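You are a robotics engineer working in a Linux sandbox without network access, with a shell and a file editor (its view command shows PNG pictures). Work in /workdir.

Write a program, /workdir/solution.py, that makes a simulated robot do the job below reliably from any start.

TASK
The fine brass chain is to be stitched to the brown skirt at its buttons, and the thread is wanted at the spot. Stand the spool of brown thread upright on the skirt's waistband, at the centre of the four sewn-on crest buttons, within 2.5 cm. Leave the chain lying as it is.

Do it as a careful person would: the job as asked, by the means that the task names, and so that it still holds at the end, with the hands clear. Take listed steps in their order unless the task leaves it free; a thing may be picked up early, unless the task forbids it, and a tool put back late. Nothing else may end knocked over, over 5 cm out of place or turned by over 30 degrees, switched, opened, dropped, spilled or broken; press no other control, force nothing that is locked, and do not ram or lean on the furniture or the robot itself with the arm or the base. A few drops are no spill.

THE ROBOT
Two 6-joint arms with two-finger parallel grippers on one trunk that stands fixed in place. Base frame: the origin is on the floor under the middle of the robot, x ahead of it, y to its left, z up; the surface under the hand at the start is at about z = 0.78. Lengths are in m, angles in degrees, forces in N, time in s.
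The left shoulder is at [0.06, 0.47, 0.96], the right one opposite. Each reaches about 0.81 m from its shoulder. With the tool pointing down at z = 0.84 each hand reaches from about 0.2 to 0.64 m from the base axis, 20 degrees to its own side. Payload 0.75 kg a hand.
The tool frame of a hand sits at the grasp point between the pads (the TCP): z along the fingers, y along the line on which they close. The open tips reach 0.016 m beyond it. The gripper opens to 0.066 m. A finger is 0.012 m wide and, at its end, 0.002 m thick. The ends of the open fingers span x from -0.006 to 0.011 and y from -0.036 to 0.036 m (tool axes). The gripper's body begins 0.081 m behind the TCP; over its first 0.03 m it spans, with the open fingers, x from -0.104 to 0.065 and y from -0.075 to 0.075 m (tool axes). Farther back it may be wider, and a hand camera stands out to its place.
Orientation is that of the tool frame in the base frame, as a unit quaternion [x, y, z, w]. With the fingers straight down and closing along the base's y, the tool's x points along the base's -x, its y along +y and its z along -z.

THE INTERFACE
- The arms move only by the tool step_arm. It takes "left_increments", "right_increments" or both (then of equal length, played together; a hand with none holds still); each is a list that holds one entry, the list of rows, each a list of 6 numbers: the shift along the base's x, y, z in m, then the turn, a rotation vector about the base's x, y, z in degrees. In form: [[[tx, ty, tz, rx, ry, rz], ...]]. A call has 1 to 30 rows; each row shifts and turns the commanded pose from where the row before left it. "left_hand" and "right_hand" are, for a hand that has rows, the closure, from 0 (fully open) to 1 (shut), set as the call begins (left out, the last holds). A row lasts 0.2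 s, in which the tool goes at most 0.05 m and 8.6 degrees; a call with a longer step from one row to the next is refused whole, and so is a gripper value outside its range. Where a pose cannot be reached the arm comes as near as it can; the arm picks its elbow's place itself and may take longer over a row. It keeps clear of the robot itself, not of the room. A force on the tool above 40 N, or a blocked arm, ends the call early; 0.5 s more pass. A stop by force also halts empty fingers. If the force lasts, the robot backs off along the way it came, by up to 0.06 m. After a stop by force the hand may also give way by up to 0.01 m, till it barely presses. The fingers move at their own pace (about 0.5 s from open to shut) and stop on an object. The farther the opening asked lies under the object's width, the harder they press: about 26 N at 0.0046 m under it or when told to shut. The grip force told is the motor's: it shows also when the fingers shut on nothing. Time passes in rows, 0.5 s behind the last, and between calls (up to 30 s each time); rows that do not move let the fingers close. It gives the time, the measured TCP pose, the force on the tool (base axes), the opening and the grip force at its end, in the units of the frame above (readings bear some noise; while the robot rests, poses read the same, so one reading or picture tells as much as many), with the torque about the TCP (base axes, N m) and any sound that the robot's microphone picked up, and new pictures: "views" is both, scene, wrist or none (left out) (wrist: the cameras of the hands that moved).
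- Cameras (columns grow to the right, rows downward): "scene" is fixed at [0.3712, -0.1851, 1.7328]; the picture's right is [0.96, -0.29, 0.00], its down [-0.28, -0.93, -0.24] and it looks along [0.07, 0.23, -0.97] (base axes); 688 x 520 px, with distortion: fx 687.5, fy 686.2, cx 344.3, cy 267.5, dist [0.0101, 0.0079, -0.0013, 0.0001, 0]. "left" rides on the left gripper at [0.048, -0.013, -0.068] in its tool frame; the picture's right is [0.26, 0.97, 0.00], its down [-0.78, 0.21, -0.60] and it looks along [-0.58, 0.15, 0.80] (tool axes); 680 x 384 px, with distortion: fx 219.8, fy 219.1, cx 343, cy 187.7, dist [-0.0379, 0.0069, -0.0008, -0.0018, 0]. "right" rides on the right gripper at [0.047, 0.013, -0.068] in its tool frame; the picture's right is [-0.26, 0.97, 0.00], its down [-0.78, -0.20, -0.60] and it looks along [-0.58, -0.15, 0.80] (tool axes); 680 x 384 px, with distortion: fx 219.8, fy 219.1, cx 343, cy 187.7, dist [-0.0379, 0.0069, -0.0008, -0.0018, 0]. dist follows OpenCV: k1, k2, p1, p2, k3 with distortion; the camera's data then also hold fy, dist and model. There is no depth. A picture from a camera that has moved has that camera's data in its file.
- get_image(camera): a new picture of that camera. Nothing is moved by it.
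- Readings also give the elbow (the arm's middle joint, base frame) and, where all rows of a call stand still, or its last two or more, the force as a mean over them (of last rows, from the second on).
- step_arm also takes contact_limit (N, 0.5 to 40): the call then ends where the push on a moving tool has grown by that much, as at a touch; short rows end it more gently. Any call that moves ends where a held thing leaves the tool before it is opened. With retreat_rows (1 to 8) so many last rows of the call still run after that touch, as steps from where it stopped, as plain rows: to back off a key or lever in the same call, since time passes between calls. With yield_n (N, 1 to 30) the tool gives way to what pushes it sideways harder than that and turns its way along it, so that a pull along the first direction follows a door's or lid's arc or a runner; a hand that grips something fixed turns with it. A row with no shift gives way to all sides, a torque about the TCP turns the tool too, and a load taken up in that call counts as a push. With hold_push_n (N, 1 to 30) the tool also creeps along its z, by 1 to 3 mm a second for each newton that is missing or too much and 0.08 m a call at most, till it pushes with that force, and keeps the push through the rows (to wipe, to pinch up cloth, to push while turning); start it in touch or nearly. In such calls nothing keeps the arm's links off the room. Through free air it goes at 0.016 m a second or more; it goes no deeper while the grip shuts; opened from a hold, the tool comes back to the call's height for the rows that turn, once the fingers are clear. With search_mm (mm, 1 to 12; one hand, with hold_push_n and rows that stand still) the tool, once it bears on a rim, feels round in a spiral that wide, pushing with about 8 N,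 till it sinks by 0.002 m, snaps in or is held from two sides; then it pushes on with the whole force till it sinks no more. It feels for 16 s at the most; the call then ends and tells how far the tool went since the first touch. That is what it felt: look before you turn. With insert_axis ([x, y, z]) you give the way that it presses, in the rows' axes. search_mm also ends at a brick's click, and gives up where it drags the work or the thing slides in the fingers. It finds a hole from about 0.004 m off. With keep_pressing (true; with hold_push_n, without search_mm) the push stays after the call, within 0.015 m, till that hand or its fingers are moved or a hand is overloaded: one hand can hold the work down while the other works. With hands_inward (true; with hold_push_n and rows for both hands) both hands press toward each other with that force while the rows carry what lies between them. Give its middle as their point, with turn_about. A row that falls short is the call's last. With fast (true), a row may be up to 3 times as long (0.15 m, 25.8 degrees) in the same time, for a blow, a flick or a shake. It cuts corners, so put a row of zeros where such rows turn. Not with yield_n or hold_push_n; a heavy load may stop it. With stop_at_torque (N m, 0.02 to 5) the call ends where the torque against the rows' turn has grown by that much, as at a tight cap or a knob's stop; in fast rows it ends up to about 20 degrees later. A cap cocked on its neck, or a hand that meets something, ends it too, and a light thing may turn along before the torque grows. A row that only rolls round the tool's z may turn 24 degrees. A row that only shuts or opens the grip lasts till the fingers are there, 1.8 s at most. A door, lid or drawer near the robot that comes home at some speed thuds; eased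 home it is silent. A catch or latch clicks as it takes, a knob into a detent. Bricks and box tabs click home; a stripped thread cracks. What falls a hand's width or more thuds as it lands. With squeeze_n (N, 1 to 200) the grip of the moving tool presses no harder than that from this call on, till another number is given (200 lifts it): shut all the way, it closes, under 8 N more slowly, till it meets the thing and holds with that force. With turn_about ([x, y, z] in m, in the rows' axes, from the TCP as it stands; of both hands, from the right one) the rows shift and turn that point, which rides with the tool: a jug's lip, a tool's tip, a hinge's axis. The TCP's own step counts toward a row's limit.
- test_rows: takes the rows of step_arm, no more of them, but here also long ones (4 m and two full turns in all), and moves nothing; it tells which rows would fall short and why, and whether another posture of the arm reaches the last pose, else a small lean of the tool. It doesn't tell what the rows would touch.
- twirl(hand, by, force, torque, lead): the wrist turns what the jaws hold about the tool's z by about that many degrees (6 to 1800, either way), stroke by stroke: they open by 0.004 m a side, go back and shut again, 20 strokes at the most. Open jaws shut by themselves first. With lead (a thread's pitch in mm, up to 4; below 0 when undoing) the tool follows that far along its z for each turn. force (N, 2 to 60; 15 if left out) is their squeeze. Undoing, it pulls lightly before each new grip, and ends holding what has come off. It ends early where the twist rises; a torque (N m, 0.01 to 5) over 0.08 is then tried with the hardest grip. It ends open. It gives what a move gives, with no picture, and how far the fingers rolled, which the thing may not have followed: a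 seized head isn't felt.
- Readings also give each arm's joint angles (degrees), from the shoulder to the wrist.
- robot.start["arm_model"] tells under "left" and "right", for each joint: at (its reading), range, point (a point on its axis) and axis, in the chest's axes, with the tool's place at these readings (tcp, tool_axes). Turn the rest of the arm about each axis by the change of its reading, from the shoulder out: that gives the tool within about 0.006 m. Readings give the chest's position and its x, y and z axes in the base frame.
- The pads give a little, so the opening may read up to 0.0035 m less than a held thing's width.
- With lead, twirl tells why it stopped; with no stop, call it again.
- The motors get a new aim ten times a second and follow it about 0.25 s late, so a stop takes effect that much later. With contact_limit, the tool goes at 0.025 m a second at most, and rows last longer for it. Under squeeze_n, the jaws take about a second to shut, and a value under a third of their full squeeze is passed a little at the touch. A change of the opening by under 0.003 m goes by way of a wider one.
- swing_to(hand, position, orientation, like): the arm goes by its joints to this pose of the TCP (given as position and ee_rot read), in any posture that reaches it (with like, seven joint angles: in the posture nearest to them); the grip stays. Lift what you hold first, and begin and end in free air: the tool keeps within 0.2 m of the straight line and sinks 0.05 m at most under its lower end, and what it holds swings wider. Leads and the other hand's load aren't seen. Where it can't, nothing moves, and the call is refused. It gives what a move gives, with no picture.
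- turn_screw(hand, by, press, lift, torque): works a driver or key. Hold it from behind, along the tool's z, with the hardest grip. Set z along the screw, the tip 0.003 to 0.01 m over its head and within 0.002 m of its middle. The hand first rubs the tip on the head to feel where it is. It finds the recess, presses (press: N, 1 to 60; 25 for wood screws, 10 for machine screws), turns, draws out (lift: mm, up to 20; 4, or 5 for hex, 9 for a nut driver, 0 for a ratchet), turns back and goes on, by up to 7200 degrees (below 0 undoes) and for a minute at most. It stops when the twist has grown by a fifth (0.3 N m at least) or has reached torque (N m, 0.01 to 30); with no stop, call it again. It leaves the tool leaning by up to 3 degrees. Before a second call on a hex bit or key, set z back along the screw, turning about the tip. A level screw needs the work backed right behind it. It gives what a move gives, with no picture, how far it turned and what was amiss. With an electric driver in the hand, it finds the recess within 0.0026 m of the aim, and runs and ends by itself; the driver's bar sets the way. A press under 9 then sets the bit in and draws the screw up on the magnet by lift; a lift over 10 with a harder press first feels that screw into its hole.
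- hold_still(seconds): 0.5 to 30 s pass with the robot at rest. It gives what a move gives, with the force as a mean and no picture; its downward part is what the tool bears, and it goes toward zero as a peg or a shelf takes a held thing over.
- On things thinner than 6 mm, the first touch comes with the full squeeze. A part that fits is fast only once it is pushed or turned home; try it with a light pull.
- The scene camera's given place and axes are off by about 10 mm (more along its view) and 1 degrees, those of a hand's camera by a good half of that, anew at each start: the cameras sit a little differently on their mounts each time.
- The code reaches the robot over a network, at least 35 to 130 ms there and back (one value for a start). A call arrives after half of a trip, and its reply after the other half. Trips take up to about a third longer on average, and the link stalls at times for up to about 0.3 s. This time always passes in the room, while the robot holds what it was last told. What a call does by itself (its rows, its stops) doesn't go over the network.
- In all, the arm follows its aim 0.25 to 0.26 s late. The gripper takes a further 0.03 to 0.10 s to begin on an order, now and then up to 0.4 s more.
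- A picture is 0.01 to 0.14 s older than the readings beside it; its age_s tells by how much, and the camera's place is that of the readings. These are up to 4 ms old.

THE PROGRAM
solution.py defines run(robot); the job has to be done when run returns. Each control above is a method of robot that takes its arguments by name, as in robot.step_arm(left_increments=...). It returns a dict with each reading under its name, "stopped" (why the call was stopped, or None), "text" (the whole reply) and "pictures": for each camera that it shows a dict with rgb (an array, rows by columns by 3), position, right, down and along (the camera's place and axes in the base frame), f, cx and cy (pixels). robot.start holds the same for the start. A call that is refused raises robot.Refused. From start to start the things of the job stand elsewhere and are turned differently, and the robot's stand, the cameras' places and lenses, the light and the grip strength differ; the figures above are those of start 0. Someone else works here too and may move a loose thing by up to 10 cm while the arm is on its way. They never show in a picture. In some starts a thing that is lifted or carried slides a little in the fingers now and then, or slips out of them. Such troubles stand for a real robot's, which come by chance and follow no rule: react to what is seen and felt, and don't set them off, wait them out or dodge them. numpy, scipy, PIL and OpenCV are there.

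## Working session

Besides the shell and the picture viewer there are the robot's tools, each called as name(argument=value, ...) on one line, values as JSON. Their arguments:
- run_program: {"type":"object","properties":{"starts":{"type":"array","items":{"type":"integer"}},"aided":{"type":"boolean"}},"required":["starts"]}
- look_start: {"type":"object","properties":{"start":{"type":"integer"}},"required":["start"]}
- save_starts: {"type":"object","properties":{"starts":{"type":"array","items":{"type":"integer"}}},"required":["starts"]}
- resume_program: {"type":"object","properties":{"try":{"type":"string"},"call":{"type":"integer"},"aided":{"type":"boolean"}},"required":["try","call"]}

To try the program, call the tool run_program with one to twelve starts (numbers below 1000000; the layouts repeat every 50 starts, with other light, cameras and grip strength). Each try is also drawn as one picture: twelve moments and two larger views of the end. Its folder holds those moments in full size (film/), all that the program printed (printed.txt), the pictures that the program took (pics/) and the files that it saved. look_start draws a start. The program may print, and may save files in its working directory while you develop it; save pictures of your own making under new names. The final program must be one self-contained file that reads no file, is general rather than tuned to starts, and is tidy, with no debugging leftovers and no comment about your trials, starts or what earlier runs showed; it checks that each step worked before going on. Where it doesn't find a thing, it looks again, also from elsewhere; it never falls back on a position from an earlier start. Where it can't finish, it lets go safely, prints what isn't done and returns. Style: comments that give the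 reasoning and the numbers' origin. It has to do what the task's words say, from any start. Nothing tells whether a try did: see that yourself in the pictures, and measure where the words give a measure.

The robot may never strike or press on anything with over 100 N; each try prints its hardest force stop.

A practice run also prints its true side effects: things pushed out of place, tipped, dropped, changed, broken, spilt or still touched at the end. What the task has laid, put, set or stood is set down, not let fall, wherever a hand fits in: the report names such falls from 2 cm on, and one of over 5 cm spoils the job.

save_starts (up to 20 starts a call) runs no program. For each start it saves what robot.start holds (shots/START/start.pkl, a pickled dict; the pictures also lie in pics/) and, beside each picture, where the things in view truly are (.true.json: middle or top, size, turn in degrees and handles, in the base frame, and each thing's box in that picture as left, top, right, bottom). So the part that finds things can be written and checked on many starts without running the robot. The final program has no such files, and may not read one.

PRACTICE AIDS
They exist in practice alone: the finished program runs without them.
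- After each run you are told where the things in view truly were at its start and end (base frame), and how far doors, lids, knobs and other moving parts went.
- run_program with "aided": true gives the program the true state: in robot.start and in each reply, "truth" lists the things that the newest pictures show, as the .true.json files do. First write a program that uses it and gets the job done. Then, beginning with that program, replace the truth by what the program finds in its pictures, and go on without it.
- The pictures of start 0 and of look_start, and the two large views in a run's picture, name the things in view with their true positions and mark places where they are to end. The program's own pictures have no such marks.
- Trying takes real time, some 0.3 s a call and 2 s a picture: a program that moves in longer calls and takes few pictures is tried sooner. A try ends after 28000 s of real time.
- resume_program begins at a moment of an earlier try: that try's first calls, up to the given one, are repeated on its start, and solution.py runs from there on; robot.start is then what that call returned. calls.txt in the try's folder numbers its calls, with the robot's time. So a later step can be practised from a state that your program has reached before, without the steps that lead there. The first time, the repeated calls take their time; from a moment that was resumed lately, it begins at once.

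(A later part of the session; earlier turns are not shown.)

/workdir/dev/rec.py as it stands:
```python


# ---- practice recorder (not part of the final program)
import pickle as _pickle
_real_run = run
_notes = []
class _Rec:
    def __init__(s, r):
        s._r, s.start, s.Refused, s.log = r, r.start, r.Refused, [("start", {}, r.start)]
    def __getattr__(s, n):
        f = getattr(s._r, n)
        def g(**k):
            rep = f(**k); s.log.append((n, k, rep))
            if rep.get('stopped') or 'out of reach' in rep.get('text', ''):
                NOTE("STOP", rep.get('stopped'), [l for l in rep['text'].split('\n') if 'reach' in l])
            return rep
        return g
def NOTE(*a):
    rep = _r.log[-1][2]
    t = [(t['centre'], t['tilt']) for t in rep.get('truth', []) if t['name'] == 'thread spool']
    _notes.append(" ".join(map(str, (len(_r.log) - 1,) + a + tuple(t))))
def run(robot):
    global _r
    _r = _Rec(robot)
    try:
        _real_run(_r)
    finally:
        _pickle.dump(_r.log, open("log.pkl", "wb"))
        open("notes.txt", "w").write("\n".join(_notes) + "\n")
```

```bash
cd /workdir/dev; cat build.sh; cat act.py
```

```text
#!/bin/bash
# build.sh final | dev [scenario]
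cd /workdir/dev
(cat vis.py act.py; echo; echo "def NOTE(*a): pass") > core.py
if [ "$1" = final ]; then cat vis.py act.py | grep -v '^ *NOTE(' > ../solution.py
else cat vis.py act.py rec.py > ../solution.py; [ -n "$2" ] && python mkscen.py "$2" >> ../solution.py; fi
python -c "compile(open('/workdir/solution.py').read(),'s','exec')" && wc -l ../solution.py


# -------------------------------------------------------------------------------- the arms
# A tool's orientation is told by its heading (the bearing in which it leans) and its lean
# from straight down; the fingers then close across the heading.

SIDE = {"left": 1, "right": -1}
SHOULDER = {side: np.array([0.06, 0.47 * sign, 0.96]) for side, sign in SIDE.items()}
UPPER_ARM, FOREARM, HAND = 0.306, 0.300, 0.200      # from the arm's model; 0.81 m in all
BODY = grid([-0.104, 0.065], [-0.075, 0.075], [-0.081, -0.111])   # given, in tool axes
STAND_X, STAND_Z = 0.18, 0.835       # front edge and top of the robot's own stand
GRIP_POINT = np.array([0.0045, 0.0, 0.005])         # the middle of the pads, in tool axes

LEAN = 45          # pointing down, the hand would not reach the band, 0.7 m from the shoulder
CARRY_GAP = 0.03   # clears the cloth; with a centimetre of error a fall stays under 5 cm
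TRAVEL_Z = 0.97    # an empty hand is clear of everything on the table at this height
LOOK_FROM = (0.11, 0.05, 0.0)        # behind the grip: in full view, just short of it, in it

Grip = namedtuple("Grip", "side heading lean")


class Trouble(Exception):
    """A step did not work; the table has to be looked at again."""


def leaning(heading, lean):
    return Rot.from_euler("ZY", [heading, 180 - lean], degrees=True)


def heading_of(rot):
    return bearing(rot.apply([0, 1, 0])) - 90


def lean_of(rot):
    along = rot.apply(UP)
    return np.degrees(np.arctan2(along @ toward(heading_of(rot)), -along[2]))


def line_to(side, point):
    return bearing(point - SHOULDER[side])


def easy_heading(side, point):
    """25 degrees off the line from the shoulder, which keeps the wrist bent and the gripper's
    body away from the stand; straight along that line where all the reach is needed."""
    out = np.linalg.norm(level(point - SHOULDER[side]))
    return line_to(side, point) - SIDE[side] * np.interp(out, [0.62, 0.68], [25, 0])


def can_take(side, tcp, rot):
    """Whether the arm, elbow up, takes this pose with the gripper's body clear of table and
    stand. The wrist has to stay a centimetre short of where the arm is stretched."""
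    along = rot.apply(UP)
    to_wrist = tcp - HAND * along - SHOULDER[side]
    reach, line = np.linalg.norm(to_wrist), unit(to_wrist)
    if not 0.12 < reach < UPPER_ARM + FOREARM - 0.009:
        return False
    foot = (reach ** 2 + UPPER_ARM ** 2 - FOREARM ** 2) / (2 * reach)
    elbow = foot * line + np.sqrt(UPPER_ARM ** 2 - foot ** 2) * unit(UP - line[2] * line)
    forearm, aside = unit(to_wrist - elbow), unit(np.cross(UP, line))
    # The wrist stops at 105 degrees, and within 8 to 10 of straight its rolls would have to spin.
    bent = abs(along @ aside) > 0.17 or np.cross(forearm, along) @ aside > 0.14
    body = tcp + rot.apply(BODY)
    floor = np.where(body[:, 0] < STAND_X + 0.015, STAND_Z + 0.015, TABLE_Z + 0.008)
    return bent and angle_between(forearm, along) < 103 and np.all(body[:, 2] > floor)


def grip_tcp(spool, rot, back=0.0):
    """The TCP for gripping the spool, or `back` behind that. The pads take it a little above
    its middle, so that it hangs steadily and the tips keep off the cloth."""
    above = 0.004 if stands(spool) else 0.006
    return spool.centre + above * UP - rot.apply(GRIP_POINT + back * UP)


def standing_grips(spool):
    """Grips for a standing spool, best first. Only the right hand reaches the band. Close to
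    the robot a hand has to turn further, until it comes from the side away from the stand."""
    return [Grip(side, easy_heading(side, spool.centre) - SIDE[side] * further, LEAN)
            for side in ("right", "left") for further in (0, 25, 50)]


def lying_grips(spool, top):
    """Grips for a lying spool, best first: along it rather than by its ends, from its top if
    that is known, and no more askew than need be. Up to 18 degrees the pads square it up."""
    ranked = []
    for side, quarter, askew in itertools.product(SIDE, range(4), span(18, 9)):
        heading, by_ends = bearing(spool.axis) + 90 * quarter + askew, quarter % 2 == 1
        if abs(wrap(heading - line_to(side, spool.centre))) < 115:   # or the wrist winds up
            from_foot = top is not None and top @ toward(heading) > 0.5
            out = np.linalg.norm(spool.centre - SHOULDER[side])
            for lean in (0, 25, LEAN) if by_ends else (LEAN,):
                strain = abs(askew) + lean / 10 + 40 * out   # 10 cm weigh as 4 degrees askew
                ranked.append((from_foot, by_ends, strain, Grip(side, heading, lean)))
    return [grip for *_, grip in sorted(ranked)]


class Arm:
    """One arm. `aim` and `aim_rot` are the commanded pose, `tcp` and `rot` the measured one;
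    the joints' friction holds them up to 3 cm apart, mostly in height."""

    def __init__(self, robot, side):
        self.robot, self.side = robot, side
        self.camera_offset, self.calibrated = np.zeros(3), False
        self.shut = self.parked = False
        self.read(robot.start)
        self.aim, self.aim_rot = self.tcp, self.rot

    def read(self, reply):
        self.tcp = np.array(reply[self.side + "_position"])
        self.rot = Rot.from_quat(reply[self.side + "_ee_rot"])
        self.opening = reply[self.side + "_grip_width"]

    def step(self, rows, **options):
        options[self.side + "_increments"] = [np.asarray(rows, float).tolist()]
        reply = self.robot.step_arm(**options)
        self.read(reply)
        if reply["stopped"] or self.side + " hand out of reach" in reply["text"]:
            self.aim, self.aim_rot = self.tcp, self.rot
            raise Trouble(f"the {self.side} arm stopped: {reply['stopped'] or 'out of reach'}")
        return reply

    def legs(self, poses):
        """One long row for the way to each of these poses."""
        befores = [(self.aim, self.aim_rot)] + poses
        return np.array([np.r_[point - start, (rot * start_rot.inv()).as_rotvec(degrees=True)]
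                         for (start, start_rot), (point, rot) in zip(befores, poses)])

    def follow(self, poses, speed=0.15, turn_speed=32):
        """Go straight from pose to pose, in rows of 0.2 s and calls of 30 rows. The speeds
        are at most three quarters of what a row allows."""
        rows = []
        for leg in self.legs(poses):
            seconds = max(np.linalg.norm(leg[:3]) / speed, np.linalg.norm(leg[3:]) / turn_speed)
            count = max(1, int(np.ceil(seconds / 0.2)))
            rows += [leg / count] * count
        self.parked = False
        for first in range(0, len(rows), 30):
            self.step(rows[first:first + 30])
        self.aim, self.aim_rot = poses[-1]

    def shift(self, by, turn=Rot.identity(), speed=0.06):
        self.follow([(self.aim + by, turn * self.aim_rot)], speed, 20)

    def rise(self, by):
        """Go up until the readings say so: friction swallows much of the first command."""
        height = self.tcp[2] + by
        for _ in range(3):
            if self.tcp[2] < height - 0.003:
                self.shift((height - self.tcp[2]) * UP)

    def glide(self, point, rot_at, legs=1):
        """Move over to `point` at the present height, turned as `rot_at(share, aim)` says.

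        Once the joints move, the tool creeps up or down toward its aim, by about half the lag
        in 10 cm. So each such leg aims half the lag above the height to be kept.
        """
        first, way, height = self.aim, level(point - self.tcp), self.tcp[2]
        legs = max(legs, int(np.linalg.norm(way) / 0.1) + 1)
        for leg in range(legs):
            sink, poses = (self.aim[2] + self.tcp[2]) / 2 - height, []
            for part in (0.25, 0.5, 0.75, 1):
                share = (leg + part) / legs
                aim = level(first + share * way) + (self.aim[2] - part * sink) * UP
                poses.append((aim, rot_at(share, aim)))
            self.follow(poses, speed=0.13)
            NOTE("leg", self.tcp, round(self.tcp[2] - height, 3))

    def carry(self, point):
        """Glide, turning only about the vertical, so that a standing spool stays upright."""
        rot, heading = self.aim_rot, heading_of(self.aim_rot)
        askew = wrap(heading - easy_heading(self.side, self.aim))
        self.glide(point, lambda share, aim: rot_about(
            UP, easy_heading(self.side, aim) + (1 - share) * askew - heading) * rot)

    def swing(self, point, off_line, lean):
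        """Glide, ending at this lean and this angle off the line from the shoulder."""
        first_off = wrap(heading_of(self.aim_rot) - line_to(self.side, self.aim))
        first = np.array([first_off, lean_of(self.aim_rot)])
        change = np.array([off_line, lean]) - first

        def rot_at(share, aim):
            off, tilt = first + share * change
            return leaning(line_to(self.side, aim) + off, tilt)

        self.glide(point, rot_at, int(np.linalg.norm(change) / 30) + 1)

    def grip(self, closure):
        """20 N holds a spool of a few grams many times over, without crushing the thread."""
        self.shut = closure == 1
        self.step(np.zeros((2, 6)), squeeze_n=20, **{self.side + "_hand": closure})

    def holding(self):
        return self.shut and self.opening > 0.008   # well under any grip on the spool

    def look(self):
        """The row of rest lets the arm settle, so that the picture's age does not matter."""
        picture = self.step(np.zeros((1, 6)), views="wrist")["pictures"][self.side]
        return View(picture, self.rot.apply(self.camera_offset))

    def calibrate(self):
        """Find the camera's offset once; move if the fingers are lost against a dark ground."""
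        for away in (0.0, 0.03, -0.06):
            if self.calibrated:
                return
            if away:
                self.shift(away * toward(0))
            offset, match = camera_offset(self.look(), self.tcp, self.rot, self.opening)
            NOTE("calib", self.side, offset.round(4), match)
            if match > 0.7:
                self.camera_offset, self.calibrated = offset, True
        if not self.calibrated:
            raise Trouble(f"the {self.side} camera does not show the fingertips")

    def station(self, point):
        """A place on the way to `point` where the hand, pointing down, takes any heading."""
        shoulder = SHOULDER[self.side]
        return level(shoulder) + 0.45 * unit(level(point - shoulder)) + TRAVEL_Z * UP

    def way_to(self, point, heading):
        """Poses that lead there pointing down, turning the way that spares the wrist's range."""
        line = line_to(self.side, point)
        halfway = line + (wrap(heading_of(self.aim_rot) - line) + wrap(heading - line)) / 2
        return [((self.aim + point) / 2, leaning(halfway, 0)), (point, leaning(heading, 0))]

    def approach(self, spool, rot):
        """Poses that lead from above to the first look at the spool."""
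        point = grip_tcp(spool, rot, LOOK_FROM[0])
        above = self.way_to(self.station(point), heading_of(rot))
        return above + [(point + 0.04 * UP, rot), (point, rot)]

    def can_pick(self, spool, rot):
        """The robot's own test, which knows its body, has the last word."""
        if not all(can_take(self.side, grip_tcp(spool, rot, back), rot) for back in LOOK_FROM):
            return False
        rows = self.legs(self.approach(spool, rot) + [(grip_tcp(spool, rot), rot)])
        reply = self.robot.test_rows(**{self.side + "_increments": [rows.tolist()]})
        return "fall short" not in reply["text"]

    def park(self):
        """Up first, then aside, where the arm hides little from the fixed camera."""
        if self.parked:
            return
        if self.aim[2] < TRAVEL_Z - 0.02 or angle_between(self.aim_rot.apply(UP), -UP) > 10:
            self.follow([(self.aim + max(0.0, TABLE_Z + 0.1 - self.aim[2]) * UP, self.aim_rot),
                         (self.station(self.aim), leaning(heading_of(self.aim_rot), 0))])
        self.follow(self.way_to(np.array([0.3, 0.3 * SIDE[self.side], 1.03]), 0))
        self.parked = True


# --------------------------------------------------------------------------------- the job

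class Job:
    def __init__(self, robot):
        self.robot = robot
        self.arms = {side: Arm(robot, side) for side in SIDE}
        self.buttons = self.spot = None   # the four buttons; the aim, from their middle
        self.first_sight = None           # the fixed camera's first view with the spool, and it
        self.rests = {}                   # for each hand, bare table that both hands reach
        self.tried = []                   # the grips tried so far, each with the spool's place
        self.in_hand = None               # the held spool, in tool axes
        self.top = None                   # the way a lying spool's top points, if known

    # Looking

    def scene(self):
        return View(self.robot.get_image(camera="scene")["pictures"]["scene"])

    def note_buttons(self, view):
        buttons = find_buttons(view)
        if buttons is not None:
            self.buttons, self.spot = buttons, standing_spot(view, buttons)

    def note_in_hand(self, arm, spool):
        centre, axis = arm.rot.inv().apply([spool.centre - arm.tcp, spool.axis])
        self.in_hand = Spool(centre, axis, spool.match)

    def as_held(self, arm):
        centre, axis, match = self.in_hand
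        return Spool(arm.tcp + arm.rot.apply(centre), arm.rot.apply(axis), match)

    def spool_in_scene(self, view):
        """From a metre off the spool is some 20 pixels wide, so the first search asks for two
        thirds of a standing outline. Later it can only be where it first was or where the
        picture has changed; that leaves out the look-alikes, and half an outline will do."""
        if self.first_sight is None:
            spool = spool_on_table(view, table_places(0.002), 0.02, 0.003, 0.66, lying_too=False)
            self.first_sight = spool and (view, spool)
            return spool
        earlier, at_first = self.first_sight
        unmoved = at_first.centre - HALF * UP + grid(span(0.004, 0.002), span(0.004, 0.002), [0])
        return spool_on_table(view, np.r_[changed_places(view, earlier), unmoved], 0.02, 0.003, 0.5)

    def survey(self):
        """Park the arms, then find the buttons and the spool: with the fixed camera, or
        failing that with a hand's, from four places spread over the reachable table."""
        for arm in self.arms.values():
            arm.park()
        view = self.scene()
        for side, sign in SIDE.items():   # where both hands reach and either swings clear
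            places = grid([0.36, 0.38], sign * np.array([0.1, 0.06, 0.14]), [TABLE_Z])
            self.rests[side] = barest(view, places)
        self.note_buttons(view)
        spool = self.spool_in_scene(view)
        for side, x, y in (("right", 0.33, -0.08), ("right", 0.5, -0.15),
                           ("right", 0.4, -0.33), ("left", 0.4, 0.17)):
            if spool is not None and self.buttons is not None:
                break
            arm = self.arms[side]
            arm.calibrate()
            arm.follow(arm.way_to(np.array([x, y, 0.95]), 0))
            view, places = arm.look(), table_places(0.003)
            # The wide lens shows too little beyond 0.4 m. Both things are taken from this
            # picture if it shows them, so that their distance is free of the cameras' errors.
            places = places[np.linalg.norm(places - view.origin, axis=1) < 0.4]
            spool = spool_on_table(view, places, 0.08, 0.02, 0.66) or spool
            self.note_buttons(view)
            NOTE("wrist survey", spool, self.buttons is not None and self.buttons.mean(0).round(3))
            arm.park()
        if spool is None or self.buttons is None:
            raise Trouble(f"no camera shows the {'spool' if spool is None else 'buttons'}")
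        return spool

    def held_spool(self, arm, view):
        """Find the spool between the fingers, which hide part of its outline. If it has slid,
        it has turned about the line between the pads."""
        if not arm.holding():
            raise Trouble("the spool has left the fingers")
        centre, axis, _ = self.as_held(arm)
        spool = spool_near(view, centre, [axis], 0.008, 0.4)
        if spool is None:
            swung = [rot_about(arm.rot.apply([0, 1, 0]), a).apply(axis) for a in span(48, 12)]
            spool = spool_near(view, centre, swung, 0.02, 0.3)
        if spool is None:
            raise Trouble("the spool is not recognised between the fingers")
        self.note_in_hand(arm, spool)
        NOTE("held", self.in_hand.centre.round(4), self.in_hand.axis.round(2), round(spool.match, 2), arm.opening)
        return spool

    # Handling

    def choose_grip(self, spool, grips):
        """The first grip in reach of those least tried at this place: after a failure the hand
        thus comes, and looks, from elsewhere."""
        def times_tried(grip):
            return sum(old.side == grip.side and abs(wrap(old.heading - grip.heading)) < 12
                       and np.linalg.norm(place - spool.centre) < 0.02 for old, place in self.tried)

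        for grip in sorted(grips, key=times_tried):
            if self.arms[grip.side].can_pick(spool, leaning(grip.heading, grip.lean)):
                self.tried.append((grip, spool.centre))
                NOTE("grip", grip.side, round(wrap(grip.heading - line_to(grip.side, spool.centre))), grip.lean)
                return grip
        raise Trouble("neither hand reaches the spool")

    def pick_up(self, spool, grip):
        """Close in on the spool, looking anew after each move, then grip and lift it."""
        arm, rot = self.arms[grip.side], leaning(grip.heading, grip.lean)
        arm.calibrate()
        arm.follow(arm.approach(spool, rot))
        _, near, there = LOOK_FROM
        # The first search allows for the fixed camera's error and the arm's, 5 cm together.
        for back, within in [(near, 0.055), (there, 0.025)] + [(there, 0.012)] * 5:
            spool = spool_near(arm.look(), spool.centre, [spool.axis], within, 0.45)
            if spool is None:
                raise Trouble("the spool is no longer where it was seen")
            miss = grip_tcp(spool, arm.rot, back) - arm.tcp
            NOTE("pick", spool.centre.round(3), spool.axis.round(2), round(spool.match, 2), "miss", (arm.rot.inv().apply(miss) * 1e3).round(1))
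            if back == there and np.linalg.norm(miss) < 0.0035:   # a quarter of a pad's width
                break
            if not can_take(arm.side, grip_tcp(spool, rot), rot):
                raise Trouble(f"the spool is out of the {arm.side} hand's reach")
            arm.shift(miss)
        if np.linalg.norm(miss) > 0.007:
            raise Trouble("the fingers did not come to rest around the spool")
        self.note_in_hand(arm, spool)
        arm.grip(1)
        if not arm.holding():
            raise Trouble("the fingers shut on nothing")
        arm.rise(CARRY_GAP)
        return self.held_spool(arm, arm.look())

    def righting_turn(self, arm, spool, up, tcp):
        """The turn that sets the spool upright, as far as the arm can follow it at `tcp`, and
        the tilt that it leaves. The spool would tip over from 33 degrees (14 by 21 mm); up to
        10 degrees, twice the error of the picture, it is left to settle by itself."""
        whole = Rot.align_vectors([up], [spool.axis * np.sign(spool.axis @ up)])[0].as_rotvec()
        tilt = np.degrees(np.linalg.norm(whole))
        if tilt <= 10:
            return Rot.identity(), tilt
        share = next((s for s in (1, 0.8, 0.6, 0.4, 0.2)
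                      if can_take(arm.side, tcp, Rot.from_rotvec(s * whole) * arm.rot)), 0)
        return Rot.from_rotvec(share * whole), (1 - share) * tilt

    def set_down(self, arm, gap):
        """Lower the spool until it rests, about `gap` below, and let go.

        Friction swamps the force reading, so the touch is told by the tool staying behind its
        aim, further than it did while sinking freely: by more than one 3 mm step near the
        expected height, or four above it, where the joints may only be sticking.
        """
        floor, free_lag = arm.tcp[2] - gap, 0.008   # the most that it takes to start sinking
        if gap > 0.012:
            arm.shift((0.008 - gap) * UP, speed=0.04)
        for _ in range(26):                         # 8 cm: the joints' play and every error
            height = arm.tcp[2]
            arm.shift(-0.003 * UP)
            lag = arm.tcp[2] - arm.aim[2]
            if arm.tcp[2] < height - 0.002:
                free_lag = lag
            if lag - free_lag > (0.004 if arm.tcp[2] < floor + 0.008 else 0.012):
                break
        else:
            raise Trouble("the spool did not touch down")
        NOTE("down", round((arm.tcp[2] - floor) * 1e3, 1), round(lag * 1e3), round(free_lag * 1e3))
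        arm.shift((lag - free_lag) * UP)  # takes back the push, or the opened hand would drop
        arm.grip(0.2 if arm.opening < 0.035 else 0.0)   # 12 mm a side, short of the pliers
        self.withdraw(arm)

    def withdraw(self, arm):
        arm.rise(2 * HALF + 0.002)        # straight up, past the spool's top
        arm.grip(0.0)

    def set_on_table(self, arm):
        self.set_down(arm, lowest(self.as_held(arm)) - TABLE_Z)

    def stand_on_rest(self, arm):
        arm.carry(self.rests[arm.side])
        spool = self.held_spool(arm, arm.look())
        turn, _ = self.righting_turn(arm, spool, UP, arm.tcp - (lowest(spool) - TABLE_Z) * UP)
        arm.shift(np.zeros(3), turn)
        self.set_on_table(arm)

    def sight_buttons(self, arm, middle):
        """Carry the spool to 3 cm short of the buttons, where it hides none of them, and look;
        try other places nearby if fewer than three show."""
        ahead = unit(level(middle - SHOULDER[arm.side]))
        for short, aside in ((0.03, 0), (0.005, 0), (0.03, 0.025), (0.03, -0.025), (0.065, 0)):
            arm.carry(middle - short * ahead + aside * np.cross(UP, ahead))
            view = arm.look()
            seen = refind_buttons(view, self.buttons, middle, 0.052, 3)
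            if seen is not None:
                return view, seen
        raise Trouble("the hand's camera does not show the buttons")

    def bring_over_spot(self, arm, middle):
        """Steer the spool, upright, to 14 mm over the spot and within 4 mm; return that gap.
        Larger moves are made 26 mm up, so that it cannot drag the cloth or the chain."""
        view, (middle, band) = self.sight_buttons(arm, middle)
        for moves_left in range(7, -1, -1):
            spool, up = self.held_spool(arm, view), band.apply(UP)
            target = middle + band.apply(self.spot) + (BAND_Z - BUTTON_Z + HALF) * up
            turn, tilt_left = self.righting_turn(arm, spool, up, arm.tcp + target - spool.centre)
            if tilt_left > 15:
                raise Trouble("the spool has swung too far in the grip")
            miss = target - arm.tcp - turn.apply(spool.centre - arm.tcp)
            gap = -miss @ up
            off, turning = np.linalg.norm(miss + gap * up), turn.magnitude() > 0
            NOTE("place", (miss * 1e3).round(1), "turn", turn.as_rotvec(degrees=True).round(1), "band", band.as_rotvec(degrees=True).round(1), round(tilt_left, 1))
            if gap < 0.022 and off < 0.004 and not turning:
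                return gap
            if not moves_left:            # sticking joints may leave it just outside that aim
                if off < 0.01 and np.degrees(turn.magnitude()) + tilt_left < 15:
                    return gap
                raise Trouble("the hand does not settle over the centre of the buttons")
            hover, before = 0.026 if off > 0.012 or turning else 0.014, arm.tcp
            if gap < hover - 0.012:
                arm.rise(hover - gap)
            move = miss + hover * up - (arm.tcp - before)
            if off > 0.012:               # the creep that `glide` allows for
                move -= (arm.aim[2] - arm.tcp[2]) / 2 * UP
            arm.shift(move, turn, speed=0.05)
            view = arm.look()
            middle, band = refind_buttons(view, self.buttons, middle, 0.016, 2) or (middle, band)

    def bring_to_band(self, spool):
        """Take a standing spool to the band, or with the left hand to where the right reaches."""
        grip = self.choose_grip(spool, standing_grips(spool))
        arm, taken = self.arms[grip.side], self.pick_up(spool, grip)
        if arm.side == "left":
            return self.stand_on_rest(arm)
        # Where the hand found the spool tells the fixed camera's error, unless it was moved.
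        error = level(taken.centre - spool.centre)
        if np.linalg.norm(error) > 0.04:
            error = np.zeros(3)
        self.note_buttons(self.scene())   # the skirt, too, may have been moved meanwhile
        try:
            gap = self.bring_over_spot(arm, self.buttons.mean(0) + error)
        except Trouble:
            if arm.holding():             # bare table is the place for a fresh grip
                self.stand_on_rest(arm)
            raise
        self.set_down(arm, gap)

    def stand_up(self, spool):
        """Stand a lying spool up, hole on top, or lay it where that can be done next.

        Taken from its top end, it stands once the lean has swung from 45 to -35 degrees; the
        last 10, which would bring the gripper's body onto the table, it settles by itself.
        Across the line from the shoulder the wrist can swing so, and reach either end.
        """
        grip = self.choose_grip(spool, lying_grips(spool, self.top))
        self.pick_up(spool, grip)
        arm = self.arms[grip.side]
        self.top, rest = None, self.rests[arm.side]
        if abs(spool.axis @ toward(grip.heading)) < 0.7:   # held by its ends
            arm.swing(rest, 0, 0)
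        else:
            view = arm.look()
            from_top = shows_hole(view, self.held_spool(arm, view))
            across = np.copysign(90, wrap(grip.heading - line_to(arm.side, spool.centre)))
            NOTE("hole", from_top, across)
            arm.swing(rest, across, LEAN)
            if from_top:
                arm.swing(rest, across, -35)
            else:
                self.top = toward(heading_of(arm.rot))
        self.set_on_table(arm)

    # The whole

    def clear_hands(self):
        """Set down whatever is held, then open and lift any hand that is near the table."""
        for arm in self.arms.values():
            if arm.holding():
                self.set_on_table(arm)
            elif arm.shut or arm.tcp[2] < TABLE_Z + 0.08:
                self.withdraw(arm)

    def run(self):
        failures = (Trouble, self.robot.Refused, ValueError)   # the last: a fit that broke down
        # Twelve actions leave room for two falls, at up to four each, and some failed looks.
        for actions_left in range(12, -1, -1):
            try:
                self.clear_hands()
                spool = self.survey()
                away = np.linalg.norm(level(spool.centre - self.buttons.mean(0)))
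                NOTE("survey", spool.centre.round(3), spool.axis.round(2), round(spool.match, 2), self.buttons.mean(0).round(3), self.spot.round(3), round(away, 4), [r[:2].tolist() for r in self.rests.values()])
                if stands(spool) and away < 0.019:   # the 25 mm asked, less this view's error
                    print(f"Done: the spool stands {1000 * away:.0f} mm from the buttons' centre.")
                    return
                if actions_left and stands(spool):
                    self.bring_to_band(spool)
                elif actions_left:
                    self.stand_up(spool)
            except failures as trouble:
                print(f"Trouble: {trouble}.")
        try:
            self.clear_hands()
            for arm in self.arms.values():
                arm.park()
        except failures as trouble:
            print(f"The hands may not be clear: {trouble}.")
        print("Not done: the spool was not seen standing at the centre of the four buttons.")


def run(robot):
    Job(robot).run()
```

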